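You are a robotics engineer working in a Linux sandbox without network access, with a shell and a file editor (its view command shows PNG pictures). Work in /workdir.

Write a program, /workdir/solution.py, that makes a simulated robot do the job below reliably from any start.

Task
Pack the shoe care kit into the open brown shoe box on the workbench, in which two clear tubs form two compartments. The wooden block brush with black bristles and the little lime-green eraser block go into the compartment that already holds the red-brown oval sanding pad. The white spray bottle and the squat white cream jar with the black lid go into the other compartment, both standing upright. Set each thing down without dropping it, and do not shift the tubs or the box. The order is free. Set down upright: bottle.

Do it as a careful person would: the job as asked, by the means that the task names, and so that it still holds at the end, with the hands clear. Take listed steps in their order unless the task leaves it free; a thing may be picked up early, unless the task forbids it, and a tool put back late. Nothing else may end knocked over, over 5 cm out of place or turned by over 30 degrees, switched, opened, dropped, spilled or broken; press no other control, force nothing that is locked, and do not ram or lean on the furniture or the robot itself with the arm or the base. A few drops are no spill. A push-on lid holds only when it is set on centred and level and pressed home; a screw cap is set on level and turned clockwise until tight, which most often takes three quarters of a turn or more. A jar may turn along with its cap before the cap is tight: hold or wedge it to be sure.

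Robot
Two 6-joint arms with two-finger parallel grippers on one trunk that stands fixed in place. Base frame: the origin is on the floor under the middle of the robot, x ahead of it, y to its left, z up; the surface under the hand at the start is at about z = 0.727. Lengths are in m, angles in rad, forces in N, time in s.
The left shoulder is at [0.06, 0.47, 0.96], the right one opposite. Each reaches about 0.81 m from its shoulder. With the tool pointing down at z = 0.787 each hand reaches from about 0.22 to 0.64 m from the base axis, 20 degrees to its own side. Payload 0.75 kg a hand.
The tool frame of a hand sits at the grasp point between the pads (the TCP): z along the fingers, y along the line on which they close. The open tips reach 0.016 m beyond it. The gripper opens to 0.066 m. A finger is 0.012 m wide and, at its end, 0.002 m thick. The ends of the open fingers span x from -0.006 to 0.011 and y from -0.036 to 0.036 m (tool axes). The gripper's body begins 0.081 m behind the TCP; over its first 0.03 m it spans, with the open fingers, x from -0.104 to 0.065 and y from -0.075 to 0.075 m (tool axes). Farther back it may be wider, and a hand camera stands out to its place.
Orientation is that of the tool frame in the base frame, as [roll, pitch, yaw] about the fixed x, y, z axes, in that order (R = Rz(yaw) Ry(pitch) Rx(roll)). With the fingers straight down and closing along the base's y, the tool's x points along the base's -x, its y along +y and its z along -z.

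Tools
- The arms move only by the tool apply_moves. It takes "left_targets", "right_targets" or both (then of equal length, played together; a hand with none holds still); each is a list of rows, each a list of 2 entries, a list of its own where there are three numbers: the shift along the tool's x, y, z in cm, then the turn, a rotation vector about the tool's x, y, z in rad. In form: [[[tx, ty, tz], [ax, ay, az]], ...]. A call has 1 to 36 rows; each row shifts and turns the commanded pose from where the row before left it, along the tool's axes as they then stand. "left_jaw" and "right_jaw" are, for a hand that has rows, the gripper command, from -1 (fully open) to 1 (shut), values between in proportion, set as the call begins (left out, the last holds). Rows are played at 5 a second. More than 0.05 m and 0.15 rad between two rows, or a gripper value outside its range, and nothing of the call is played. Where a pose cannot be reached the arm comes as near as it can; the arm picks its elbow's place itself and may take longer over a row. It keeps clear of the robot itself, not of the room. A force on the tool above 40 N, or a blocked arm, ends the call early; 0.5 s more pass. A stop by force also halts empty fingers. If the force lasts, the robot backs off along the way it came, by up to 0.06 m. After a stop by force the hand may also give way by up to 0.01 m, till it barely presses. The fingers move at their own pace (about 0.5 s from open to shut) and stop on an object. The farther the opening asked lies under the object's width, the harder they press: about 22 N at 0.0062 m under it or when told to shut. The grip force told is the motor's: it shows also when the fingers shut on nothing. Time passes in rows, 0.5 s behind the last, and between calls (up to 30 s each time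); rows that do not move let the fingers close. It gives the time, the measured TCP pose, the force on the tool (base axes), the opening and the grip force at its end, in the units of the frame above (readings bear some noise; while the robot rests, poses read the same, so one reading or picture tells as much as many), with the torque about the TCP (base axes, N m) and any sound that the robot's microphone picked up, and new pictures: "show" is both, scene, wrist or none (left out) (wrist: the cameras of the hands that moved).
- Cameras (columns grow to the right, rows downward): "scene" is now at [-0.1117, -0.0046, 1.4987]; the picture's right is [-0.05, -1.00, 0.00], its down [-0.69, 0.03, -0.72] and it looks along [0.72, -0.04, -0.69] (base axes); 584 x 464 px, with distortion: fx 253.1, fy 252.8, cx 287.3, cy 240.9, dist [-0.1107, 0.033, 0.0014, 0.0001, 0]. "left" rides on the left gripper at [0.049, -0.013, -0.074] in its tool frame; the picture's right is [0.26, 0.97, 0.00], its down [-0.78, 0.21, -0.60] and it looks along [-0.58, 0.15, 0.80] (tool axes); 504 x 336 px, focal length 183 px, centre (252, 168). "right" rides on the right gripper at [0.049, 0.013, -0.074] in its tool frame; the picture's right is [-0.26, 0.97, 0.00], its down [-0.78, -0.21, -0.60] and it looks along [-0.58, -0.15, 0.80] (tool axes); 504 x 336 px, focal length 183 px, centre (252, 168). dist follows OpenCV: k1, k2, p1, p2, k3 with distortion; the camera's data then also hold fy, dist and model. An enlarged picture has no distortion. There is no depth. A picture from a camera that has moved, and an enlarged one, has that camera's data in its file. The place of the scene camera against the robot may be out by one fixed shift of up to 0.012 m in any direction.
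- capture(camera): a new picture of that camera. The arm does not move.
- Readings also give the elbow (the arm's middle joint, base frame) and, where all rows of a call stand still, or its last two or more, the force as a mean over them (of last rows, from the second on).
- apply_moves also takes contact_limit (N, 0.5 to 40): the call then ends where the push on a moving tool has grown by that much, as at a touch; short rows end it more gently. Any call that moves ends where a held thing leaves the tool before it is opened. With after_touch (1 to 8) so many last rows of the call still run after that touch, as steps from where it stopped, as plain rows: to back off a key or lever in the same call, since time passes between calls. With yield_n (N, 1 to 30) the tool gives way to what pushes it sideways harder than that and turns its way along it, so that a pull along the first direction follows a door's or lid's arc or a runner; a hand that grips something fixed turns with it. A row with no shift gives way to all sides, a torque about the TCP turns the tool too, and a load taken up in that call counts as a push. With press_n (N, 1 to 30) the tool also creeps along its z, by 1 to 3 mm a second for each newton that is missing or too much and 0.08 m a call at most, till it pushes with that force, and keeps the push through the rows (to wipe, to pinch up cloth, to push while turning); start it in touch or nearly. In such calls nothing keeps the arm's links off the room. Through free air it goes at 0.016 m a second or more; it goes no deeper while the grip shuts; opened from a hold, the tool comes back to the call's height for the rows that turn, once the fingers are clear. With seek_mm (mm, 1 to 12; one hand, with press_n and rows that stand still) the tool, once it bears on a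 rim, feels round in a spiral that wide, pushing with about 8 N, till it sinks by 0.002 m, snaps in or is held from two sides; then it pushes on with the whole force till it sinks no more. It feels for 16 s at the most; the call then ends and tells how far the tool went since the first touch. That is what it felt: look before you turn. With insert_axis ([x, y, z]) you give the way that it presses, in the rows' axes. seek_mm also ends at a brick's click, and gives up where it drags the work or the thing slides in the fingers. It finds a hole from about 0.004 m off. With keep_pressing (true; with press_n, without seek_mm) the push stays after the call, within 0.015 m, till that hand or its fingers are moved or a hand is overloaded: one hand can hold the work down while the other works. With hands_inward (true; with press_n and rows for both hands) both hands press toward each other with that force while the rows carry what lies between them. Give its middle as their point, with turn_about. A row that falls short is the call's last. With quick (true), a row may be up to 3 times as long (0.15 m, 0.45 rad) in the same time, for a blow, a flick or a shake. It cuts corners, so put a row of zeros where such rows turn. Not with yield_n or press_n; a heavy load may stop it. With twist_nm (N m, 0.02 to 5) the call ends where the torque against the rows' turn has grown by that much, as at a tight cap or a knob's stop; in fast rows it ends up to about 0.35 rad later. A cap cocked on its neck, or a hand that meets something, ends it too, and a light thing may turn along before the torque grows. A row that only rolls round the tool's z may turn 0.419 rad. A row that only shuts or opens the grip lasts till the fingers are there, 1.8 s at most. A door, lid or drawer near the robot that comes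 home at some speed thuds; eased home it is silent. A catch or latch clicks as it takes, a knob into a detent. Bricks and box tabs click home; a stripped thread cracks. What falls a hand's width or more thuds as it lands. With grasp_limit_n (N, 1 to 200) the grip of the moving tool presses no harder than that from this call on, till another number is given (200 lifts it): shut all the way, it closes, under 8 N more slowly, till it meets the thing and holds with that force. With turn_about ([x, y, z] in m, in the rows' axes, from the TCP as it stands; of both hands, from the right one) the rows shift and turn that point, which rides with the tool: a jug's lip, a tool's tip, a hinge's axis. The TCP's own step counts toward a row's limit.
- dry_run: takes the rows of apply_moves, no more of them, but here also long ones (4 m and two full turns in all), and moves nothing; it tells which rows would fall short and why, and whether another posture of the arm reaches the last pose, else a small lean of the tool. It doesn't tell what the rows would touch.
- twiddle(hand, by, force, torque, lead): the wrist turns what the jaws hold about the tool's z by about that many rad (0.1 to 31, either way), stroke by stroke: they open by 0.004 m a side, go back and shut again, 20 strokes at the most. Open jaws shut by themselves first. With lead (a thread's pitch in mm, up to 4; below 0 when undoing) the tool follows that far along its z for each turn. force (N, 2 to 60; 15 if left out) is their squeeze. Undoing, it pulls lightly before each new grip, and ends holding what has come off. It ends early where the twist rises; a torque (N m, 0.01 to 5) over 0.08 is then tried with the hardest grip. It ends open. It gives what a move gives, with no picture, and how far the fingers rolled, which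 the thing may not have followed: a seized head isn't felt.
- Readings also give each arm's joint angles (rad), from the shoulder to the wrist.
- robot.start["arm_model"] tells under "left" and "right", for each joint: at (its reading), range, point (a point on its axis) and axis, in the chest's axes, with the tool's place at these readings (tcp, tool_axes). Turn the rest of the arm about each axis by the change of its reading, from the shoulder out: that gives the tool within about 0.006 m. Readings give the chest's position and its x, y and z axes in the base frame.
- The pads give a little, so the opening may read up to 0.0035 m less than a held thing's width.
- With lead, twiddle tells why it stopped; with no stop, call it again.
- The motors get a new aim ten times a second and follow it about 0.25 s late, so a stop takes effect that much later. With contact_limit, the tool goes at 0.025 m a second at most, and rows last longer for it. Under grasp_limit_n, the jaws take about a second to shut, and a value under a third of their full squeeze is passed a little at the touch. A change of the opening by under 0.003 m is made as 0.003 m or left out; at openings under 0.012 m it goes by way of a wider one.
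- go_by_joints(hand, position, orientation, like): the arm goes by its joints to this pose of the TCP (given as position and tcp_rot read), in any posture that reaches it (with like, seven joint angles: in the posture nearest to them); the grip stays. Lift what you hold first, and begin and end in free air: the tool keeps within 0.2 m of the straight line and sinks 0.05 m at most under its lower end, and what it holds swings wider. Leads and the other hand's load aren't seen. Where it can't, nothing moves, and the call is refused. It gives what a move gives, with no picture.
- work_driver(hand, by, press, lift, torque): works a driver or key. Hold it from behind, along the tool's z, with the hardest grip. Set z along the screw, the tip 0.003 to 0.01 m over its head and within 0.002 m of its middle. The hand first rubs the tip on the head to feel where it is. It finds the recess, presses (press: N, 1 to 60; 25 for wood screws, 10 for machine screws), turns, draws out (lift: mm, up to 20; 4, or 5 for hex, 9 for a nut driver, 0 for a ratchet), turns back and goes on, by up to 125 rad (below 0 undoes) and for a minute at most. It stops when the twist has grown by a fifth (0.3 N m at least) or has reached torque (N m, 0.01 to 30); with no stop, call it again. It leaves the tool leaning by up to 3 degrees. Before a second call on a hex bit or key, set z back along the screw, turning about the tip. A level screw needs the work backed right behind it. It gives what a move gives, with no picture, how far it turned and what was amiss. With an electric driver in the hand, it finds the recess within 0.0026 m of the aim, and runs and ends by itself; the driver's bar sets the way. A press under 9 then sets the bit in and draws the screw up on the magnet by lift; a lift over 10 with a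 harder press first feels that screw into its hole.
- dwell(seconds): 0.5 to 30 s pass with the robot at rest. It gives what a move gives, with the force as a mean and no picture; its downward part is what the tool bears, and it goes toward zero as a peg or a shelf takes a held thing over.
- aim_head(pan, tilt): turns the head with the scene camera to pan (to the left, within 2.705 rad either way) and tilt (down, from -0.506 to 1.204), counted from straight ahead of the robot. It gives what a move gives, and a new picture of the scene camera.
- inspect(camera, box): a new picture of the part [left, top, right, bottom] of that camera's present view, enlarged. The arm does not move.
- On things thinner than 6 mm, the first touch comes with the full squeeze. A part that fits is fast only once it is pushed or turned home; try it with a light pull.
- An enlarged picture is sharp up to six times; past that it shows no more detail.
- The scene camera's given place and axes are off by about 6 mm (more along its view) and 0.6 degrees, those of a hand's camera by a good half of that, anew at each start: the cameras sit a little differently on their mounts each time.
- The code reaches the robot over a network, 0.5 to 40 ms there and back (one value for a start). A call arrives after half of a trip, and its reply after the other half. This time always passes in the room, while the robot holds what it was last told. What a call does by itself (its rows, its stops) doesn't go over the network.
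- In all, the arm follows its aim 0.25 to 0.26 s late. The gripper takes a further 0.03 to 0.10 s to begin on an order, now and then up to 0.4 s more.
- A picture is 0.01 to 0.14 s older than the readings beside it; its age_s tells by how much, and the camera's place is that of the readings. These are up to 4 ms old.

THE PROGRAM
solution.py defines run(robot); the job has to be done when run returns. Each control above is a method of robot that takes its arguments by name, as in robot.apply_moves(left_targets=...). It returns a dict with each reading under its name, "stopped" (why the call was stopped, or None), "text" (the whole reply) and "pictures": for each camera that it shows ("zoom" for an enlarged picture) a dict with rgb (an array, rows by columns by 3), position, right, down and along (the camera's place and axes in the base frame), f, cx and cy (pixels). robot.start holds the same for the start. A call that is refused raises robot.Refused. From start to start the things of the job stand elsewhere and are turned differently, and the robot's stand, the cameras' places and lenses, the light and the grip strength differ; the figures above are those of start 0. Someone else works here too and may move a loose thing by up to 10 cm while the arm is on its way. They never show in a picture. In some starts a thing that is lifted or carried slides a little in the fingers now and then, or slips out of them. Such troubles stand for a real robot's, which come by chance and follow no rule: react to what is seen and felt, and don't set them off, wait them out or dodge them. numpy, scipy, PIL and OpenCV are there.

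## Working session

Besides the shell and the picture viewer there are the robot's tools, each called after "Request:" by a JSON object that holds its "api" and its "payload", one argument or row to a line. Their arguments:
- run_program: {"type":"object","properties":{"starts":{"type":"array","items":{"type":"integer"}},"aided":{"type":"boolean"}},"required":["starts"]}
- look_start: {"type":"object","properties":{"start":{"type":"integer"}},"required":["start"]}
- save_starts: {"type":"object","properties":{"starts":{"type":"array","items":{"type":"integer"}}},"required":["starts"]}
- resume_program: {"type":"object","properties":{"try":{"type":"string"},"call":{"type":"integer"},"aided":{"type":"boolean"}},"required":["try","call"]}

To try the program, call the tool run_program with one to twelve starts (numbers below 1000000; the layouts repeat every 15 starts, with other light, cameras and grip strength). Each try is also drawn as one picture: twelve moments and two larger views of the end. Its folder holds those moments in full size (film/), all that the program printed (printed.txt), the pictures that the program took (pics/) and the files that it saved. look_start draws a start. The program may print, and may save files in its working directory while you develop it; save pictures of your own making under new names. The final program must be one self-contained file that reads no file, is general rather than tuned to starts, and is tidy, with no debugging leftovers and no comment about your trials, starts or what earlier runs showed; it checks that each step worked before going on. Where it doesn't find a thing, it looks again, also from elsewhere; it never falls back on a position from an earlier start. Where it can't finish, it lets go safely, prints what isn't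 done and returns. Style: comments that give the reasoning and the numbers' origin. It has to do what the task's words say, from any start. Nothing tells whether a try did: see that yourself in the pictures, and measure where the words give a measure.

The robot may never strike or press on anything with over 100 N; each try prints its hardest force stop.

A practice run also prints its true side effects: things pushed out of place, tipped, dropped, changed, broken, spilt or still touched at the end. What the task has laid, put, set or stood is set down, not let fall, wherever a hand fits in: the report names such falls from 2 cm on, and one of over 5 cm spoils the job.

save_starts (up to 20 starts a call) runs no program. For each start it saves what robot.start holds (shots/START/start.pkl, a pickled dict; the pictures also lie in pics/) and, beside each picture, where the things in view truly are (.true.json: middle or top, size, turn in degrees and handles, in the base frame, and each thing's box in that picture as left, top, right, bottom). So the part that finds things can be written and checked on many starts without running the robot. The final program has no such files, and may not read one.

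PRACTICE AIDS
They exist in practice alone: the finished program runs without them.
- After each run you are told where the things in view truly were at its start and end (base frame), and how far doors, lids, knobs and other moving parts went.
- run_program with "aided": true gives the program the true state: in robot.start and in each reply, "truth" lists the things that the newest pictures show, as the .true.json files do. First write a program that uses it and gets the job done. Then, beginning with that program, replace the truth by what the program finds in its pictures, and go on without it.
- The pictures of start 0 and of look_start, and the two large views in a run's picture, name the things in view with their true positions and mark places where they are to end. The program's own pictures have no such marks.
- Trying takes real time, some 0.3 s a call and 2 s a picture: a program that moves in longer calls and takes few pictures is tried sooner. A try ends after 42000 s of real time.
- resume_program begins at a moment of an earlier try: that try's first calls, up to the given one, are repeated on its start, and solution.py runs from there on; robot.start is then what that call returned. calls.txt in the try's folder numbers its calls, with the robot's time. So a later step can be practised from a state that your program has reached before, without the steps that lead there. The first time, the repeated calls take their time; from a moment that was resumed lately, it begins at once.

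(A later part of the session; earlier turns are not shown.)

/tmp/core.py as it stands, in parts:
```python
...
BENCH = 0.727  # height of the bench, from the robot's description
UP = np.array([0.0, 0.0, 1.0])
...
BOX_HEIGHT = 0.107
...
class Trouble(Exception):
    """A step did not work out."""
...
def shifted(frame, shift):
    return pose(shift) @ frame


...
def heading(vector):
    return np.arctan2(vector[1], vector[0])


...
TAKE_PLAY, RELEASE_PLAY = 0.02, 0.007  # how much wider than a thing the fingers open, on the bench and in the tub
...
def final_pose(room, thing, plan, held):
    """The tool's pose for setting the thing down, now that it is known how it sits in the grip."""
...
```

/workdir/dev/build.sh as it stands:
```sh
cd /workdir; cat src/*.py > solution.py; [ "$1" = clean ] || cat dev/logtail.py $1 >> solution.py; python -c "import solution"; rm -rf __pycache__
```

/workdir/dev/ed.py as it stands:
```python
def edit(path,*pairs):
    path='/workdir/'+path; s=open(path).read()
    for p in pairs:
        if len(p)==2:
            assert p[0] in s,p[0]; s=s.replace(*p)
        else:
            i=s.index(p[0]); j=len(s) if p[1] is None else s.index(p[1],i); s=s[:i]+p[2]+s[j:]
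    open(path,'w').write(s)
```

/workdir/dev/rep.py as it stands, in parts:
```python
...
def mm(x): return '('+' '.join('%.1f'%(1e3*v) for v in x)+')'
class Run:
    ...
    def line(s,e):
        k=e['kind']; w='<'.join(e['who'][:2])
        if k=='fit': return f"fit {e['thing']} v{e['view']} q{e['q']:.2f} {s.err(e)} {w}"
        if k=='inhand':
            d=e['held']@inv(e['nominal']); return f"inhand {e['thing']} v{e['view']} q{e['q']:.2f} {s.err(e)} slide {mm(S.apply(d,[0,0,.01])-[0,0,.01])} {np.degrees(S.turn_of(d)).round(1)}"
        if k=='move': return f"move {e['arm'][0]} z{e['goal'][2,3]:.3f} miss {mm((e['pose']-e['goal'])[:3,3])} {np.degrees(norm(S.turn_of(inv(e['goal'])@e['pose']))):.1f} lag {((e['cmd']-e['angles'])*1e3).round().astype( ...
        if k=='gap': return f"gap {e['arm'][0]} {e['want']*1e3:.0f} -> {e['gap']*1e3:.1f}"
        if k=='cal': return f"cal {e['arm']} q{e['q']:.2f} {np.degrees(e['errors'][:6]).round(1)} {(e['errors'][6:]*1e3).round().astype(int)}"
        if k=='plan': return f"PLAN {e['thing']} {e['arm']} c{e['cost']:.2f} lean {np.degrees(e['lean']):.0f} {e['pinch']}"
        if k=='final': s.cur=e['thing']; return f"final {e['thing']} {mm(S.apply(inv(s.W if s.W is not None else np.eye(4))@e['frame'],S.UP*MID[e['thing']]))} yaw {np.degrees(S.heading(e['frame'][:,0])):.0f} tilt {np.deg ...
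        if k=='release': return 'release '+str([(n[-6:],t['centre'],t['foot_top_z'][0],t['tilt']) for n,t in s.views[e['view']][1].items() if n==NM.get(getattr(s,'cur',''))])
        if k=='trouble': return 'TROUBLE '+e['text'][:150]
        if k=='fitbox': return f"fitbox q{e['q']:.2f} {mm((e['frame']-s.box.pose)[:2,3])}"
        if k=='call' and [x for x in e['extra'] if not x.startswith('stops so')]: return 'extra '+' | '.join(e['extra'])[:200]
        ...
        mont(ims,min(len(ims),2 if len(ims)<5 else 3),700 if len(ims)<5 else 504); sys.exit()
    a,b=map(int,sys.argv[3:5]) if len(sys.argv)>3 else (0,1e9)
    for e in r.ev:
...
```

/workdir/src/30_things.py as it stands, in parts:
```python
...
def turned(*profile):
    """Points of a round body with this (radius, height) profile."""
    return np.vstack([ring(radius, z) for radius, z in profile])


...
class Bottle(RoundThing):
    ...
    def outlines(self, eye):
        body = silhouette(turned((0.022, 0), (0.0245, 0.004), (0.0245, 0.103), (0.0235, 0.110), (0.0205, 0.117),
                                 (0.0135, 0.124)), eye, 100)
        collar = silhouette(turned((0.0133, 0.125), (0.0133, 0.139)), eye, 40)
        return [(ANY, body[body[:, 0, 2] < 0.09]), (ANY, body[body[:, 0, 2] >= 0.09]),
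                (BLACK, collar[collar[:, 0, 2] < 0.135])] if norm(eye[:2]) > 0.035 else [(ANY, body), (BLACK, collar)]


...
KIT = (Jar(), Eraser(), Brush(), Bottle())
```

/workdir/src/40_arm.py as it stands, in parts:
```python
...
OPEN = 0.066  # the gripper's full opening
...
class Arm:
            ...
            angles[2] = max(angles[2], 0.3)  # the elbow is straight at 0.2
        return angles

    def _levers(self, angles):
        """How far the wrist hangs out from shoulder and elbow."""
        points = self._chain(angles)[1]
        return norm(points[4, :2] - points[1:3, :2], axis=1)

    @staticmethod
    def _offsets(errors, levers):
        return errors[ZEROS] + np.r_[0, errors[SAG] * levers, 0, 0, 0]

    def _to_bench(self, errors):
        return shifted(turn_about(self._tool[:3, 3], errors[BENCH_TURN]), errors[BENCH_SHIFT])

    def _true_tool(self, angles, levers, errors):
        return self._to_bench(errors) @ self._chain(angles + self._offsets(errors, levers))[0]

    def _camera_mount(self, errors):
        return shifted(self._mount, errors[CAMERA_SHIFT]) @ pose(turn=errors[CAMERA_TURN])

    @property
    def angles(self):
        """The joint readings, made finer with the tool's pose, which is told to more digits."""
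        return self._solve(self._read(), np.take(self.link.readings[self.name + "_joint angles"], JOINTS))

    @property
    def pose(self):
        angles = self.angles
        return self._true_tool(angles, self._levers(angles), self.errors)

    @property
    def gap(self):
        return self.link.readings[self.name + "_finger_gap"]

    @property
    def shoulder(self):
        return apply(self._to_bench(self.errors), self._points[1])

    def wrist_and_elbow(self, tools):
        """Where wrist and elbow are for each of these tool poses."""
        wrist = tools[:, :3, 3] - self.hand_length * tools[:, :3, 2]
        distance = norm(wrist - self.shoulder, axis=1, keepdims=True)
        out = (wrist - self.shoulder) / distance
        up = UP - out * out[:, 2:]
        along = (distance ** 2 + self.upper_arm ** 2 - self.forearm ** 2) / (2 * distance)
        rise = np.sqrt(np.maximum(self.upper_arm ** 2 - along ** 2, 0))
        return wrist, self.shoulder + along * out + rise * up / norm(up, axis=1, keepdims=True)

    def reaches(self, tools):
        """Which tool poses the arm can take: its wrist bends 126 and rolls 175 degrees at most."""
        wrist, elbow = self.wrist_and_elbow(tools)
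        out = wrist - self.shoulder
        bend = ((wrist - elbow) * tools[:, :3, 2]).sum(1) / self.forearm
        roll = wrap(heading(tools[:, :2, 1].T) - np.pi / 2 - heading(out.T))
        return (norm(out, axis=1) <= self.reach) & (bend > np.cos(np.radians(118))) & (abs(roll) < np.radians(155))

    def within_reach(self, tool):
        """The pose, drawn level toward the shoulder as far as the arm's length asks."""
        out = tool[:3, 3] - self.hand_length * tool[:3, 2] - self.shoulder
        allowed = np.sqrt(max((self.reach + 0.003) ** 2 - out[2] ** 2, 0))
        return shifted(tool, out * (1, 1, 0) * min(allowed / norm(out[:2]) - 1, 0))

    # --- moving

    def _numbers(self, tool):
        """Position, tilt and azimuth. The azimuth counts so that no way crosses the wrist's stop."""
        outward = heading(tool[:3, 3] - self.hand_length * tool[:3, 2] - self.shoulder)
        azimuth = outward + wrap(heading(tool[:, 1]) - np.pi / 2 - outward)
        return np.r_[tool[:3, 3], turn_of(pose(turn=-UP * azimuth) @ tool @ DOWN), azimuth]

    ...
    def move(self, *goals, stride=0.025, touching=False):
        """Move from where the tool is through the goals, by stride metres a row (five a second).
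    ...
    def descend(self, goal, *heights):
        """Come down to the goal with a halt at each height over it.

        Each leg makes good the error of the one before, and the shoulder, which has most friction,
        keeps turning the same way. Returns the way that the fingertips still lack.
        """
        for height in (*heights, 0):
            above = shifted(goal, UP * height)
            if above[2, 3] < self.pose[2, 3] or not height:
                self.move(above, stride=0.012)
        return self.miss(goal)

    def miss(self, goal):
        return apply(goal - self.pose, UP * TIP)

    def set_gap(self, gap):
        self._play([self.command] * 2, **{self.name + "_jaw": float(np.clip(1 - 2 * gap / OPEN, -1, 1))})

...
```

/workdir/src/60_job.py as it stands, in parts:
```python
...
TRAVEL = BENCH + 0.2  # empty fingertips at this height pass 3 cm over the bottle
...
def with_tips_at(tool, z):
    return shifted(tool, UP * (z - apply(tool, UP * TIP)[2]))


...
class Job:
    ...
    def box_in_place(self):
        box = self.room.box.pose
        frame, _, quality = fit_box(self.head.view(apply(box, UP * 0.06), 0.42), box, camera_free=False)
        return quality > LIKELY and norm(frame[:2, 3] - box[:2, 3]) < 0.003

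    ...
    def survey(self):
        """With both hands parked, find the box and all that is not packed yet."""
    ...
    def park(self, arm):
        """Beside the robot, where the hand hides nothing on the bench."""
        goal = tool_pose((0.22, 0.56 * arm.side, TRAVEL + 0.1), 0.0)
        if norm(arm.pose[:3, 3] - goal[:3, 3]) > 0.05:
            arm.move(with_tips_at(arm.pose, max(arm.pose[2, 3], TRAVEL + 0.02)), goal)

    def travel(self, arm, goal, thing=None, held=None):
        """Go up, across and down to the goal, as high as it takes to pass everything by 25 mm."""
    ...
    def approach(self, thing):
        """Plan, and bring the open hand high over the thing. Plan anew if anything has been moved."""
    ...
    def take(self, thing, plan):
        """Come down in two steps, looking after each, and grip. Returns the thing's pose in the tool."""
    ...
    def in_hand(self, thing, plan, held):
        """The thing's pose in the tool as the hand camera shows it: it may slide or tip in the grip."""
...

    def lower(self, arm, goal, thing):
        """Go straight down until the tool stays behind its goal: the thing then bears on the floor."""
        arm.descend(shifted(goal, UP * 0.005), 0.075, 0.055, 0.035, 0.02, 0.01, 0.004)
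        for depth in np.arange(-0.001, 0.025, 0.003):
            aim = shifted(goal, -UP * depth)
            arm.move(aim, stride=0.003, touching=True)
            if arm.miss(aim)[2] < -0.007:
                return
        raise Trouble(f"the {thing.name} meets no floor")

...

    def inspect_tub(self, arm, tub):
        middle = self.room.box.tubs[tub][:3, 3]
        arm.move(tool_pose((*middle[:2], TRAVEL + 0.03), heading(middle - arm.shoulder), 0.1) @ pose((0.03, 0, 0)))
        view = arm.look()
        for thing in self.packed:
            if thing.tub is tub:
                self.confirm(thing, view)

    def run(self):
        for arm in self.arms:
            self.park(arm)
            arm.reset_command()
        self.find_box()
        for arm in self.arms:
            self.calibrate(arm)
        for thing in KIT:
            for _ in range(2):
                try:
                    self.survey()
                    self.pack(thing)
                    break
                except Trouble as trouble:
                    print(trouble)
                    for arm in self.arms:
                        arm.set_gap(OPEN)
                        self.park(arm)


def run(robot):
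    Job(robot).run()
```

View /tmp/o.png

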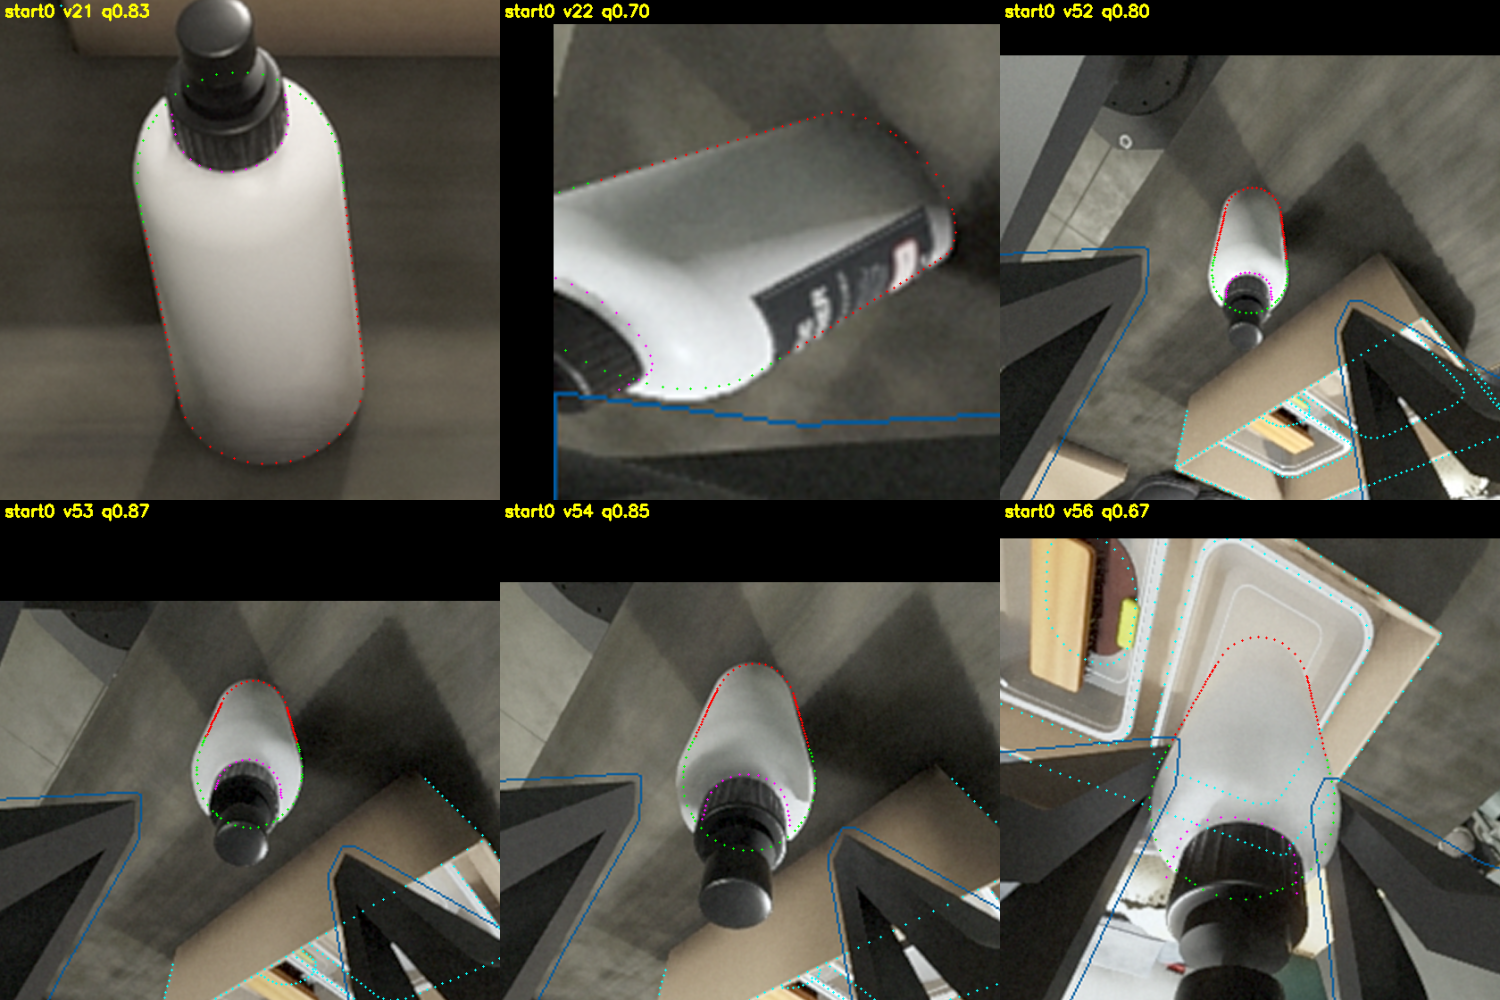

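```bash
cd /workdir && PYTHONPATH=dev python -B - <<'EOF'
from ed import edit
edit('src/30_things.py',
("(0.0245, 0.103), (0.0235, 0.110), (0.0205, 0.117),\n                                 (0.0135, 0.124))","(0.0245, 0.105), (0.0235, 0.112), (0.0205, 0.119),\n                                 (0.0135, 0.125))"),
("turned((0.0133, 0.125), (0.0133, 0.139))","turned((0.0135, 0.126), (0.0135, 0.140))"))
edit('src/40_arm.py',
('''                self.move(above, stride=0.012)
''','''                self.move(above, stride=0.012)
                if self.miss(above)[2] < -0.012:  # more than friction accounts for
                    raise Trouble(f"something is in the way of the {self.name} hand")
'''))
edit('src/60_job.py',
('    def lower(self','    def inspect_tub','''    @staticmethod
    def lower(arm, goal):
        """Go straight down until the tool stays behind its aim: the thing then bears on the floor."""
        arm.descend(shifted(goal, UP * 0.007), 0.02, 0.008)
        for depth in np.arange(-0.003, 0.02, 0.003):
            aim = shifted(goal, -UP * depth)
            arm.move(aim, stride=0.003, touching=True)
            if arm.miss(aim)[2] < -0.007:
                break

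    def let_go(self, arm, pinch):
        """Stop pressing, open only as far as the tub allows, and rise straight up."""
        arm.move(arm.pose, touching=True)
        arm.set_gap(max(arm.gap, pinch.width) + RELEASE_PLAY)
        start = arm.pose
        arm.move(shifted(start, UP * 0.025), stride=0.005, touching=True)
        arm.move(shifted(start, UP * 0.055), stride=0.008)
        arm.move(with_tips_at(start, TRAVEL), stride=0.015)
        arm.set_gap(OPEN)

    def carry(self, thing, plan, held):
        """Bring the thing to 35 mm over its place. Returns the tool's last goal and the thing's place."""
        arm, room = plan.arm, self.room
        arm.move(shifted(arm.pose, UP * 0.02), stride=0.006, touching=True)
        held = self.in_hand(thing, plan, held)
        self.travel(arm, shifted(final_pose(room, thing, plan, held), UP * (BOX_HEIGHT + 0.005)), thing, held)
        held = self.in_hand(thing, plan, held)
        goal = final_pose(room, thing, plan, held)
        place = goal @ held
        if not self.box_in_place():
            raise Trouble("the box has been moved")
        arm.descend(shifted(goal, UP * 0.035), 0.06, 0.04, 0.02)
        slid = goal @ self.in_hand(thing, plan, held) - place
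        return shifted(goal, -slid[:3, 3]), pose((*place[:2, 3], BENCH + thing.tub.rest), UP * heading(place[:, 0]))

    def pack(self, thing):
        plan = self.approach(thing)
        arm, origin = plan.arm, None
        try:
            held = self.take(thing, plan)
            origin = arm.pose
            goal, place = self.carry(thing, plan, held)
            self.lower(arm, goal)
        except Trouble:
            if origin is not None and arm.gap > 0.004:  # still in the grip: back to where it came from
                self.travel(arm, shifted(origin, UP * 0.05), thing, held)
                self.lower(arm, origin)
            raise
        finally:
            self.let_go(arm, plan.pinch)
        self.room.places[thing] = place
        self.packed.add(thing)
        self.inspect_tub(arm, thing.tub)

'''),
('        for thing in KIT:\n            for _ in range(2):','\n\ndef run(robot)','''        for thing in KIT:
            for _ in range(3):
                try:
                    self.survey()
                    if thing not in self.room.places:
                        raise Trouble(f"the {thing.name} is not to be seen")
                    self.pack(thing)
                    break
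                except Trouble as trouble:
                    print(trouble)
                finally:
                    for arm in self.arms:
                        self.park(arm)
'''))
EOF
bash dev/build.sh
```

```text
(no output)
```

Request:
{"api": "run_program", "payload": {
  "starts": [1,2,3,9],
  "aided": true
}}

```text
start 1: the program crashed; ended at 5 s after 1 calls; force stops 0; side effects: none; picture: runs/009_start1/film.png
truly, at the start (base frame, m): brown shoe cream jar middle [0.45, 0.24, 0.748], turned -90.0 degrees; suds box top [0.5, 0.07, 0.735], turned -90.0 degrees; black bristle brush middle [0.345, -0.284, 0.744], turned 21.0 degrees; rinse box top [0.5, -0.07, 0.735], turned -90.0 degrees; lime eraser block middle [0.302, 0.011, 0.731], turned 147.0 degrees; shoe cleaner bottle middle [0.242, 0.179, 0.796], turned 149.0 degrees; shoe cleaner spray button middle [0.242, 0.179, 0.886], slid to -0.0 (shut 0.0, open 0.006); shoe cleaner spray top middle [0.242, 0.179, 0.863], turned 149.0 degrees; rinse water box middle [0.5, -0.07, 0.762], turned -90.0 degrees; brown shoe box middle [0.5, 0.0, 0.78], turned -90.0 degrees; oval sanding pad middle [0.5, -0.07, 0.737], turned -90.0 degrees; cream jar lid middle [0.45, 0.24, 0.766], turned -90.0 degrees; soapy water box middle [0.5, 0.07, 0.76], turned -90.0 degrees
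truly, at the end (base frame, m): brown shoe cream jar middle [0.45, 0.24, 0.748], turned -90.0 degrees; suds box top [0.5, 0.07, 0.735], turned -90.0 degrees; black bristle brush middle [0.345, -0.284, 0.744], turned 21.0 degrees; rinse box top [0.5, -0.07, 0.735], turned -90.0 degrees; lime eraser block middle [0.302, 0.011, 0.731], turned 147.0 degrees; shoe cleaner bottle middle [0.242, 0.179, 0.796], turned 149.0 degrees; rinse water box middle [0.5, -0.07, 0.762], turned -90.0 degrees; shoe cleaner spray button middle [0.242, 0.179, 0.886], slid to -0.0 (shut 0.0, open 0.006); brown shoe box middle [0.5, 0.0, 0.78], turned -90.0 degrees; oval sanding pad middle [0.5, -0.07, 0.737], turned -90.0 degrees; shoe cleaner spray top middle [0.242, 0.179, 0.863], turned 149.0 degrees; soapy water box middle [0.5, 0.07, 0.76], turned -90.0 degrees
truly, parts that move: shoe cleaner spray button slides from 0 (shut) to 6 (open) mm: -0 at the start, -0 to -0 on the way, -0 at the end
robot time 5 s, 1 calls, cpu 0 s
Traceback (most recent call last):
  File "solution.py", line 1463, in run
    try: _run(_Spy(robot))
         ~~~~^^^^^^^^^^^^^
  File "solution.py", line 1407, in run
    Job(robot).run()
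    ~~~~~~~~~~~~~~^^
  File "solution.py", line 1386, in run
    self.park(arm)
    ~~~~~~~~~^^^^^
  File "solution.py", line 1238, in park
    arm.move(with_tips_at(arm.pose, max(arm.pose[2, 3], TRAVEL + 0.02)), goal)
    ~~~~~~~~^^^^^^^^^^^^^^^^^^^^^^^^^^^^^^^^^^^^^^^^^^^^^^^^^^^^^^^^^^^^^^^^^^
  File "solution.py", line 1438, in w
    r=f(*a,**k); after(r,*a,**k); return r
                 ~~~~~^^^^^^^^^^
  File "solution.py", line 1447, in <lambda>
    _wrap(Arm,'move',lambda r,s,*g,**k:ev('move',arm=s.name,goal=g[-1],pose=s.pose,lag=s.lag,drag=s.drag,angles=s.angles,cmd=s._solve(s.command,s.angles),gap=s.gap,opts=k))
                                                                                       ^^^^^
AttributeError: 'Arm' object has no attribute 'lag'

start 2: the program crashed; ended at 5 s after 1 calls; force stops 0; side effects: none; picture: runs/009_start2/film.png
truly, at the start (base frame, m): brown shoe cream jar middle [0.45, 0.19, 0.748], turned -90.0 degrees; suds box top [0.5, 0.02, 0.735], turned -90.0 degrees; black bristle brush middle [0.399, -0.344, 0.744], turned -114.0 degrees; rinse box top [0.5, -0.12, 0.735], turned -90.0 degrees; lime eraser block middle [0.234, -0.228, 0.731], turned -76.0 degrees; shoe cleaner bottle middle [0.337, 0.153, 0.796], turned 18.0 degrees; shoe cleaner spray button middle [0.337, 0.153, 0.886], slid to -0.0 (shut 0.0, open 0.006); shoe cleaner spray top middle [0.337, 0.153, 0.863], turned 18.0 degrees; rinse water box middle [0.5, -0.12, 0.762], turned -90.0 degrees; cream jar lid middle [0.45, 0.19, 0.766], turned -90.0 degrees; brown shoe box middle [0.5, -0.05, 0.78], turned -90.0 degrees; oval sanding pad middle [0.5, -0.12, 0.737], turned -90.0 degrees; soapy water box middle [0.5, 0.02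, 0.76], turned -90.0 degrees
truly, at the end (base frame, m): brown shoe cream jar middle [0.45, 0.19, 0.748], turned -90.0 degrees; suds box top [0.5, 0.02, 0.735], turned -90.0 degrees; black bristle brush middle [0.399, -0.344, 0.744], turned -114.0 degrees; rinse box top [0.5, -0.12, 0.735], turned -90.0 degrees; lime eraser block middle [0.234, -0.228, 0.731], turned -76.0 degrees; shoe cleaner bottle middle [0.337, 0.153, 0.796], turned 18.0 degrees; rinse water box middle [0.5, -0.12, 0.762], turned -90.0 degrees; brown shoe box middle [0.5, -0.05, 0.78], turned -90.0 degrees; oval sanding pad middle [0.5, -0.12, 0.737], turned -90.0 degrees; shoe cleaner spray button middle [0.337, 0.153, 0.886], slid to -0.0 (shut 0.0, open 0.006); shoe cleaner spray top middle [0.337, 0.153, 0.863], turned 18.0 degrees; soapy water box middle [0.5, 0.02, 0.76], turned -90.0 degrees
truly, parts that move: shoe cleaner spray button slides from 0 (shut) to 6 (open) mm: -0 at the start, -0 to -0 on the way, -0 at the end
robot time 5 s, 1 calls, cpu 0 s
Traceback (most recent call last):
  File "solution.py", line 1463, in run
    try: _run(_Spy(robot))
         ~~~~^^^^^^^^^^^^^
  File "solution.py", line 1407, in run
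    Job(robot).run()
    ~~~~~~~~~~~~~~^^
  File "solution.py", line 1386, in run
    self.park(arm)
    ~~~~~~~~~^^^^^
  File "solution.py", line 1238, in park
    arm.move(with_tips_at(arm.pose, max(arm.pose[2, 3], TRAVEL + 0.02)), goal)
    ~~~~~~~~^^^^^^^^^^^^^^^^^^^^^^^^^^^^^^^^^^^^^^^^^^^^^^^^^^^^^^^^^^^^^^^^^^
  File "solution.py", line 1438, in w
    r=f(*a,**k); after(r,*a,**k); return r
                 ~~~~~^^^^^^^^^^
  File "solution.py", line 1447, in <lambda>
    _wrap(Arm,'move',lambda r,s,*g,**k:ev('move',arm=s.name,goal=g[-1],pose=s.pose,lag=s.lag,drag=s.drag,angles=s.angles,cmd=s._solve(s.command,s.angles),gap=s.gap,opts=k))
                                                                                       ^^^^^
AttributeError: 'Arm' object has no attribute 'lag'

start 3: the program crashed; ended at 5 s after 1 calls; force stops 0; side effects: none; picture: runs/009_start3/film.png
truly, at the start (base frame, m): brown shoe cream jar middle [0.45, 0.29, 0.748], turned -90.0 degrees; suds box top [0.5, 0.12, 0.735], turned -90.0 degrees; black bristle brush middle [0.397, -0.235, 0.744], turned 53.0 degrees; rinse box top [0.5, -0.02, 0.735], turned -90.0 degrees; lime eraser block middle [0.348, -0.121, 0.731], turned -16.0 degrees; shoe cleaner bottle middle [0.25, 0.092, 0.796], turned -50.0 degrees; shoe cleaner spray button middle [0.25, 0.092, 0.886], slid to -0.0 (shut 0.0, open 0.006); shoe cleaner spray top middle [0.25, 0.092, 0.863], turned -50.0 degrees; cream jar lid middle [0.45, 0.29, 0.766], turned -90.0 degrees; rinse water box middle [0.5, -0.02, 0.762], turned -90.0 degrees; soapy water box middle [0.5, 0.12, 0.76], turned -90.0 degrees; brown shoe box middle [0.5, 0.05, 0.78], turned -90.0 degrees; oval sanding pad middle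 [0.5, -0.02, 0.737], turned -90.0 degrees; black trainer middle [0.533, -0.4, 0.779], turned 90.0 degrees; brown shoe box lid middle [0.34, -0.48, 0.742], turned -90.0 degrees
truly, at the end (base frame, m): brown shoe cream jar middle [0.45, 0.29, 0.748], turned -90.0 degrees; suds box top [0.5, 0.12, 0.735], turned -90.0 degrees; black bristle brush middle [0.397, -0.235, 0.744], turned 53.0 degrees; rinse box top [0.5, -0.02, 0.735], turned -90.0 degrees; lime eraser block middle [0.348, -0.121, 0.731], turned -16.0 degrees; shoe cleaner bottle middle [0.25, 0.092, 0.796], turned -50.0 degrees; shoe cleaner spray button middle [0.25, 0.092, 0.886], slid to -0.0 (shut 0.0, open 0.006); shoe cleaner spray top middle [0.25, 0.092, 0.863], turned -50.0 degrees; rinse water box middle [0.5, -0.02, 0.762], turned -90.0 degrees; oval sanding pad middle [0.5, -0.02, 0.737], turned -90.0 degrees; brown shoe box middle [0.5, 0.05, 0.78], turned -90.0 degrees; soapy water box middle [0.5, 0.12, 0.76], turned -90.0 degrees; black trainer middle [0.533, -0.4, 0.779], turned 90.0 degrees; cream jar lid middle [0.45, 0.29, 0.766], turned -90.0 degrees; brown shoe box lid middle [0.34, -0.48, 0.742], turned -90.0 degrees
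truly, parts that move: shoe cleaner spray button slides from 0 (shut) to 6 (open) mm: -0 at the start, -0 to -0 on the way, -0 at the end
robot time 5 s, 1 calls, cpu 0 s
Traceback (most recent call last):
  File "solution.py", line 1463, in run
    try: _run(_Spy(robot))
         ~~~~^^^^^^^^^^^^^
  File "solution.py", line 1407, in run
    Job(robot).run()
    ~~~~~~~~~~~~~~^^
  File "solution.py", line 1386, in run
    self.park(arm)
    ~~~~~~~~~^^^^^
  File "solution.py", line 1238, in park
    arm.move(with_tips_at(arm.pose, max(arm.pose[2, 3], TRAVEL + 0.02)), goal)
    ~~~~~~~~^^^^^^^^^^^^^^^^^^^^^^^^^^^^^^^^^^^^^^^^^^^^^^^^^^^^^^^^^^^^^^^^^^
  File "solution.py", line 1438, in w
    r=f(*a,**k); after(r,*a,**k); return r
                 ~~~~~^^^^^^^^^^
  File "solution.py", line 1447, in <lambda>
    _wrap(Arm,'move',lambda r,s,*g,**k:ev('move',arm=s.name,goal=g[-1],pose=s.pose,lag=s.lag,drag=s.drag,angles=s.angles,cmd=s._solve(s.command,s.angles),gap=s.gap,opts=k))
                                                                                       ^^^^^
AttributeError: 'Arm' object has no attribute 'lag'

start 9: the program crashed; ended at 4 s after 1 calls; force stops 0; side effects: none; picture: runs/009_start9/film.png
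truly, at the start (base frame, m): brown shoe cream jar middle [0.45, 0.34, 0.748], turned -90.0 degrees; suds box top [0.5, 0.17, 0.735], turned -90.0 degrees; black bristle brush middle [0.284, -0.217, 0.744], turned 139.0 degrees; rinse box top [0.5, 0.03, 0.735], turned -90.0 degrees; lime eraser block middle [0.259, -0.001, 0.731], turned 1.0 degrees; shoe cleaner bottle middle [0.264, 0.294, 0.796], turned -53.0 degrees; shoe cleaner spray button middle [0.264, 0.294, 0.886], slid to -0.0 (shut 0.0, open 0.006); shoe cleaner spray top middle [0.264, 0.294, 0.863], turned -53.0 degrees; cream jar lid middle [0.45, 0.34, 0.766], turned -90.0 degrees; rinse water box middle [0.5, 0.03, 0.762], turned -90.0 degrees; oval sanding pad middle [0.5, 0.03, 0.737], turned -90.0 degrees; brown shoe box middle [0.5, 0.1, 0.78], turned -90.0 degrees; soapy water box middle [0.5, 0.17, 0.76], turned -90.0 degrees; sneaker tongue middle [0.758, 0.167, 0.837], turned to 6.0 degrees (shut 0.0, open 115.0); black trainer middle [0.533, -0.35, 0.779], turned 90.0 degrees
truly, at the end (base frame, m): brown shoe cream jar middle [0.45, 0.34, 0.748], turned -90.0 degrees; suds box top [0.5, 0.17, 0.735], turned -90.0 degrees; black bristle brush middle [0.284, -0.217, 0.744], turned 139.0 degrees; rinse box top [0.5, 0.03, 0.735], turned -90.0 degrees; lime eraser block middle [0.259, -0.001, 0.731], turned 1.0 degrees; shoe cleaner bottle middle [0.264, 0.294, 0.796], turned -53.0 degrees; rinse water box middle [0.5, 0.03, 0.762], turned -90.0 degrees; oval sanding pad middle [0.5, 0.03, 0.737], turned -90.0 degrees; brown shoe box middle [0.5, 0.1, 0.78], turned -90.0 degrees; shoe cleaner spray button middle [0.264, 0.294, 0.886], slid to -0.0 (shut 0.0, open 0.006); shoe cleaner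 spray top middle [0.264, 0.294, 0.863], turned -53.0 degrees; soapy water box middle [0.5, 0.17, 0.76], turned -90.0 degrees; cream jar lid middle [0.45, 0.34, 0.766], turned -90.0 degrees; black trainer middle [0.533, -0.35, 0.779], turned 90.0 degrees
truly, parts that move: shoe cleaner spray button slides from 0 (shut) to 6 (open) mm: -0 at the start, -0 to -0 on the way, -0 at the end; sneaker tongue turns from 0 (shut) to 115 (open) degrees: 6 at the start, 6 to 6 on the way, 6 at the end
robot time 4 s, 1 calls, cpu 0 s
Traceback (most recent call last):
  File "solution.py", line 1463, in run
    try: _run(_Spy(robot))
         ~~~~^^^^^^^^^^^^^
  File "solution.py", line 1407, in run
    Job(robot).run()
    ~~~~~~~~~~~~~~^^
  File "solution.py", line 1386, in run
    self.park(arm)
    ~~~~~~~~~^^^^^
  File "solution.py", line 1238, in park
    arm.move(with_tips_at(arm.pose, max(arm.pose[2, 3], TRAVEL + 0.02)), goal)
    ~~~~~~~~^^^^^^^^^^^^^^^^^^^^^^^^^^^^^^^^^^^^^^^^^^^^^^^^^^^^^^^^^^^^^^^^^^
  File "solution.py", line 1438, in w
    r=f(*a,**k); after(r,*a,**k); return r
                 ~~~~~^^^^^^^^^^
  File "solution.py", line 1447, in <lambda>
    _wrap(Arm,'move',lambda r,s,*g,**k:ev('move',arm=s.name,goal=g[-1],pose=s.pose,lag=s.lag,drag=s.drag,angles=s.angles,cmd=s._solve(s.command,s.angles),gap=s.gap,opts=k))
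                                                                                       ^^^^^
AttributeError: 'Arm' object has no attribute 'lag'
```

```bash
cd /workdir && sed -i 's/lag=s.lag,/stray=s.stray,/' dev/logtail.py && bash dev/build.sh; wc -l src/*.py; grep -hE "^(class|def) " src/*.py | sort | uniq -d; python -m pyflakes --version 2>&1 | head -1
```

```text
  132 src/10_head.py
  257 src/20_vision.py
  208 src/30_things.py
  326 src/40_arm.py
  165 src/50_plan.py
  319 src/60_job.py
 1407 total
python3.13: No module named pyflakes
```

Request:
{"api": "run_program", "payload": {
  "starts": [1],
  "aided": true
}}

```text
start 1: the program ran to its end; ended at 366 s after 228 calls; force stops 0; side effects: none; picture: runs/010_start1/film.png
truly, at the start (base frame, m): brown shoe cream jar middle [0.45, 0.24, 0.748], turned -90.0 degrees; suds box top [0.5, 0.07, 0.735], turned -90.0 degrees; black bristle brush middle [0.345, -0.284, 0.744], turned 21.0 degrees; rinse box top [0.5, -0.07, 0.735], turned -90.0 degrees; lime eraser block middle [0.302, 0.011, 0.731], turned 147.0 degrees; shoe cleaner bottle middle [0.242, 0.179, 0.796], turned 149.0 degrees; shoe cleaner spray button middle [0.242, 0.179, 0.886], slid to -0.0 (shut 0.0, open 0.006); shoe cleaner spray top middle [0.242, 0.179, 0.863], turned 149.0 degrees; rinse water box middle [0.5, -0.07, 0.762], turned -90.0 degrees; brown shoe box middle [0.5, 0.0, 0.78], turned -90.0 degrees; oval sanding pad middle [0.5, -0.07, 0.737], turned -90.0 degrees; cream jar lid middle [0.45, 0.24, 0.766], turned -90.0 degrees; soapy water box middle [0.5, 0.07, 0.76], turned -90.0 degrees
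truly, at the end (base frame, m): brown shoe cream jar middle [0.532, 0.061, 0.756], turned -89.0 degrees; suds box top [0.501, 0.068, 0.735], turned -90.0 degrees; black bristle brush middle [0.51, -0.076, 0.756], turned 0.0 degrees; rinse box top [0.498, -0.07, 0.735], turned -90.0 degrees; lime eraser block middle [0.507, -0.052, 0.744], turned -179.0 degrees; shoe cleaner bottle middle [0.47, 0.081, 0.804], turned 29.0 degrees; brown shoe box lid middle [0.34, -0.53, 0.742], turned -90.0 degrees; black trainer middle [0.533, -0.45, 0.779], turned 90.0 degrees
truly, parts that move: shoe cleaner spray button slides from 0 (shut) to 6 (open) mm: -0 at the start, -0 to -0 on the way, -0 at the end; sneaker tongue turns from 0 (shut) to 115 (open) degrees: 6 at the start, 6 to 6 on the way, 6 at the end
robot time 366 s, 228 calls, cpu 53 s
```

```bash
cd /workdir; cat >> dev/rep.py <<'EOF'
EOF
PYTHONPATH=dev python -B - <<'EOF'
from ed import edit
edit('dev/rep.py',("    a,b=map(int,sys.argv[3:5])",None,'''    a,b=map(int,sys.argv[3:5]) if len(sys.argv)>3 else (0,1e9); last=None
    for e in r.ev:
        if a<=e['n']<=b and (kinds=='all' or (e['kind'] in kinds.lstrip('-').split(','))!=kinds.startswith('-')):
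            if e['kind']=='move':
                w=[x for x in e['who'] if x!='descend'][0]
                if w in('park','calibrate'): continue
                if w!=last: print('\\n' if last else '',e['n'],' ',w,sep='',end=': ')
                print('%d[%d %d %d]'%(e['goal'][2,3]*1e3,*((e['pose']-e['goal'])[:3,3]*1e3).round()),end=' '); last=w; continue
            l=r.line(e)
            if l and not (kinds=='all' and (e['kind']=='fitbox' or 'survey' in e['who'] and e.get('q',0)>.55)):
                print('\\n' if last else '',e['n'],' ',l,sep=''); last=None
'''))
EOF
python dev/rep.py 010_start1
```

```text
19 cal left q0.75 [ 0.3  0.2 -0.  -0.8  1.1 -1.2] [-9  2  1  1 -5 -1  0  5  2  4 -1  9 -7  0]
32 cal right q0.72 [-0.4 -0.2  0.2  1.6  1.1  3.6] [ -4   2  -1  -8   1   0  -1   0   2  12   1  12 -10   2]
38 fit brush v15 q0.00 None seek_by_head<survey
40 PLAN cream jar left c0.36 lean 10 {'width': 0.058, 'z': 0.022, 'ahead': 0.0, 'yaw': 0.0, 'cost': 0.0}
41 travel: 942[0 0 4] 
42 fit cream jar v21 q0.83 err (-0.3 -0.2 0.2) confirm<approach
42 fit eraser v21 q0.81 err (-0.8 -2.4 0.5) yaw 0.4 confirm<approach
43 travel: 942[-3 2 -3] 
44 gap l 78 -> 66.1
45 take: 852[3 -2 2] 837[0 0 1] 
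47 fit cream jar v22 q0.83 err (-0.3 -0.1 0.3) confirm<track
48 take: 816[1 -1 1] 801[0 0 0] 
50 fit cream jar v23 q0.85 err (-1.0 -0.5 0.5) confirm<track
51 take: 796[0 1 -1] 792[0 1 0] 781[-1 0 -1] 770[0 -1 2] 766[0 0 0] 
56 gap l 0 -> 57.7
57 carry: 785[-2 3 -6] 
58 inhand cream jar v24 q0.89 err (-1.0 0.5 -0.2) tilt 1/1 slide (0.2 -0.3 -0.9) [ 0.3 -0.  -0.1]
58 final cream jar (527.2 63.8 756.0) yaw -50 tilt 0 clear (7.2 17.2 29.4 12.1)
59 travel: 885[2 -1 11] 
60 inhand cream jar v25 q0.78 err (-0.0 -0.0 0.7) tilt 2/1 slide (0.0 -0.3 -0.5) [-0.  -0.3 -0. ]
60 final cream jar (527.2 63.8 756.0) yaw -50 tilt 0 clear (7.3 17.1 29.4 12.1)
62 carry: 868[-3 0 -7] 848[2 1 1] 828[1 1 -4] 808[1 0 4] 
66 inhand cream jar v27 q0.82 err (-1.4 -0.4 0.6) slide (0.1 -0.1 -0.6) [-0.  -0.1 -0. ]
67 lower: 800[-2 0 -1] 788[1 -2 1] 780[0 0 2] 776[-1 2 -2] 773[1 -1 1] 770[1 -1 4] 767[2 -2 6] 764[2 -2 9] 
75 release [('am jar', [0.531, 0.063, 0.756], 0.735, 0)]
76 let_go: 773[1 0 0] 
77 gap l 65 -> 64.7
78 let_go: 798[-1 1 -5] 828[1 0 0] 942[-7 6 0] 
81 gap l 66 -> 64.7
82 inspect_tub: 954[0 0 -2] 
83 fit cream jar v29 q0.85 err (-1.0 -0.0 0.1) confirm<inspect_tub
88 PLAN eraser right c0.29 lean 10 {'width': 0.034, 'z': 0.0, 'ahead': 0.0, 'yaw': 1.5707963267948966, 'cost': 0.0}
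89 travel: 942[-2 1 3] 
90 fit eraser v34 q0.55 err (0.3 0.6 0.5) yaw -1.4 confirm<approach
91 travel: 942[0 -3 -4] 
92 gap r 54 -> 53.9
93 take: 816[2 1 2] 801[1 0 1] 
95 fit eraser v35 q0.72 err (-2.6 2.8 0.6) yaw -0.4 confirm<track
96 take: 780[-1 -1 0] 765[0 1 -1] 
98 fit eraser v36 q0.74 err (-1.5 1.9 0.6) yaw 1.3 confirm<track
99 take: 760[-2 2 1] 756[0 -1 -1] 748[0 -1 0] 744[1 1 2] 
103 gap r 0 -> 31.3
104 carry: 766[1 0 -3] 
105 inhand eraser v37 q0.97 err (-2.4 1.4 0.9) yaw 0.0 tilt 0/1 slide (2.7 0.0 0.1) [-0.2 -0.   0.4]
105 final eraser (500.6 -44.0 743.9) yaw 0 tilt 3 clear (9.8 17.0 17.8 11.5)
106 travel: 869[1 1 5] 
107 inhand eraser v38 q0.87 err (-1.3 7.5 -5.6) yaw -0.5 tilt 4/4 slide (-0.7 0.0 6.8) [-0.4  0.   0.9]
107 final eraser (500.6 -43.7 743.5) yaw 0 tilt 0 clear (12.5 17.3 21.1 11.5)
109 carry: 857[-1 -1 -1] 837[0 0 -1] 817[0 0 1] 797[0 1 0] 
113 inhand eraser v40 q0.84 err (-2.3 11.0 -13.0) yaw -0.8 slide (-4.1 0.0 14.3) [-0.4  0.   0.9]
114 lower: 796[0 1 -2] 784[-1 -1 -2] 776[2 1 4] 772[0 -1 0] 769[1 0 4] 766[1 -1 3] 763[2 0 3] 760[-1 -1 -3] 757[-1 -1 0] 754[0 0 4] 751[2 1 7] 
125 release [(' block', [0.505, -0.054, 0.745], 0.74, 1)]
126 let_go: 757[0 0 0] 
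127 gap r 41 -> 41.2
128 let_go: 782[-2 -1 -3] 812[-1 0 0] 942[-5 -6 1] 
131 gap r 66 -> 66.1
132 inspect_tub: 954[0 0 -2] 
133 fit eraser v42 q0.55 err (-1.7 0.9 -0.5) yaw -6.1 confirm<inspect_tub
137 PLAN brush right c0.45 lean 10 {'width': 0.036, 'z': 0.021, 'ahead': 0.0, 'yaw': 0.0, 'cost': 0.0}
138 travel: 942[-1 0 3] 
139 fit brush v46 q0.48 err (0.7 0.6 0.1) yaw -2.5 confirm<approach
140 travel: 942[-3 -3 -4] 
141 gap r 56 -> 56.0
142 take: 841[2 2 4] 826[-2 0 -1] 
144 fit brush v47 q0.44 err (-1.6 1.6 0.1) yaw 0.5 confirm<track
145 take: 805[2 0 1] 790[1 1 -1] 
147 fit brush v48 q0.53 err (-1.5 0.2 1.0) yaw -0.2 confirm<track
148 take: 785[0 1 0] 781[0 -1 1] 780[-1 -1 -1] 769[-1 0 0] 765[2 1 1] 
153 gap r 0 -> 35.1
154 carry: 785[1 1 -2] 
155 inhand brush v49 q0.84 err (-1.8 0.7 2.3) yaw -0.0 slide (2.3 0.3 -2.4) [0.5 1.1 0.1]
155 final brush (506.6 -76.1 757.7) yaw 0 tilt 6 clear (8.6 20.4 21.2 10.1)
156 travel: 888[-1 0 12] 
157 inhand brush v50 q0.68 err (-1.0 1.4 0.9) yaw 0.2 tilt 5/5 slide (2.2 0.1 -1.3) [ 0.5  0.2 -0.1]
157 final brush (506.6 -76.1 757.7) yaw 0 tilt 6 clear (9.1 21.8 22.9 10.1)
159 carry: 872[1 2 -7] 852[0 -1 -5] 832[-1 -2 -3] 812[0 -1 6] 
163 inhand brush v52 q0.74 err (-0.8 0.5 0.7) yaw 0.4 tilt 6/5 slide (2.4 0.2 -1.3) [ 0.5 -1.  -0.6]
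164 lower: 804[0 0 0] 792[1 3 1] 784[-3 -1 -4] 780[-2 0 -2] 777[1 2 0] 774[1 2 3] 771[2 2 6] 768[2 2 8] 
172 release [(' brush', [0.51, -0.074, 0.757], 0.739, 5)]
173 let_go: 777[0 0 0] 
174 gap r 43 -> 43.2
175 let_go: 800[-1 -1 -5] 830[-1 -1 -1] 942[-4 -4 3] 
178 gap r 66 -> 66.1
179 inspect_tub: 954[-3 -1 -3] 
180 fit brush v54 q0.46 err (0.8 0.2 0.0) yaw 2.1 confirm<inspect_tub
180 fit eraser v54 q0.40 err (-0.9 8.1 -0.5) yaw -1.3 confirm<inspect_tub
183 PLAN spray bottle left c0.12 lean 5 {'width': 0.049, 'z': 0.088, 'ahead': 0.0, 'yaw': 0.0, 'cost': 0.0}
184 travel: 942[-1 0 1] 
185 fit spray bottle v57 q0.83 err (-0.6 -0.1 0.8) confirm<approach
186 travel: 942[0 1 -1] 
187 gap l 69 -> 64.7
188 take: 926[1 -1 2] 911[-1 -1 0] 
190 fit spray bottle v58 q0.86 err (-0.9 -0.4 0.8) confirm<track
191 take: 890[0 -1 1] 875[1 1 0] 
193 fit spray bottle v59 q0.88 err (-0.8 -0.4 1.0) confirm<track
194 take: 870[0 1 -1] 866[0 0 -1] 847[1 -2 1] 836[1 0 1] 832[0 1 -1] 
199 gap l 0 -> 47.6
200 carry: 851[-2 2 -6] 
201 inhand spray bottle v60 q0.79 err (-0.2 -0.2 0.7) tilt 1/1 slide (-0.8 -0.1 -0.9) [ 0.5 -0.3 -0.1]
201 final spray bottle (464.1 81.8 804.0) yaw -150 tilt 0 clear (25.6 77.3 71.0 11.4)
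203 travel: 950[1 0 4] 
204 inhand spray bottle v61 q0.73 err (-2.0 -0.3 0.9) tilt 1/1 slide (-0.4 -0.1 -1.8) [ 0.4 -0.5  0. ]
204 final spray bottle (464.1 81.8 804.0) yaw -150 tilt 0 clear (25.6 76.9 70.6 11.4)
206 carry: 932[2 2 -3] 912[-2 1 -5] 892[-1 -2 4] 872[1 -2 5] 
210 inhand spray bottle v63 q0.76 err (-2.4 -0.6 -0.0) tilt 1/1 slide (-0.9 -0.1 -0.9) [ 0.5 -0.4 -0. ]
211 lower: 865[1 0 1] 853[-2 0 -1] 845[0 2 -3] 841[1 1 0] 838[2 1 0] 835[2 1 3] 832[2 0 6] 829[2 0 9] 
219 release [('bottle', [0.469, 0.081, 0.804], 0.735, 0)]
220 let_go: 838[0 0 0] 
221 gap l 56 -> 55.7
222 let_go: 861[0 0 -6] 891[-1 1 -1] 942[0 -1 7] 
225 gap l 66 -> 65.8
226 inspect_tub: 954[-1 0 -6] 
227 fit cream jar v65 q0.42 err (0.5 -0.5 0.0) confirm<inspect_tub
227 fit spray bottle v65 q0.75 err (-0.6 -0.8 0.1) confirm<inspect_tub
```

```bash
cd /workdir && PYTHONPATH=dev python -B - <<'EOF'
from ed import edit
edit('dev/rep.py',("        if k=='trouble'","""        if k=='view':
            o=[]; s.seen=getattr(s,'seen',{})
            for n,t in s.views[e['view']][1].items():
                if n in('soapy water box','rinse water box','brown shoe box','oval sanding pad','brown shoe box lid'):
                    c=np.array(t['centre'][:2]); d=c-s.seen.setdefault(n,c)
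                    if abs(d).max()>.0012: o.append(n+mm(d)); s.seen[n]=c
            return 'SHIFT '+' '.join(o) if o else None
        if k=='trouble'"""))
EOF
python dev/rep.py 010_start1 view; python dev/rep.py 010_start1 pics 36 37 38 40 42 47 52 54 65
```

```text
133 SHIFT rinse water box(-3.0 0.0) oval sanding pad(-2.0 1.0)
172 SHIFT oval sanding pad(3.0 2.0)
219 SHIFT soapy water box(1.0 -2.0)
```

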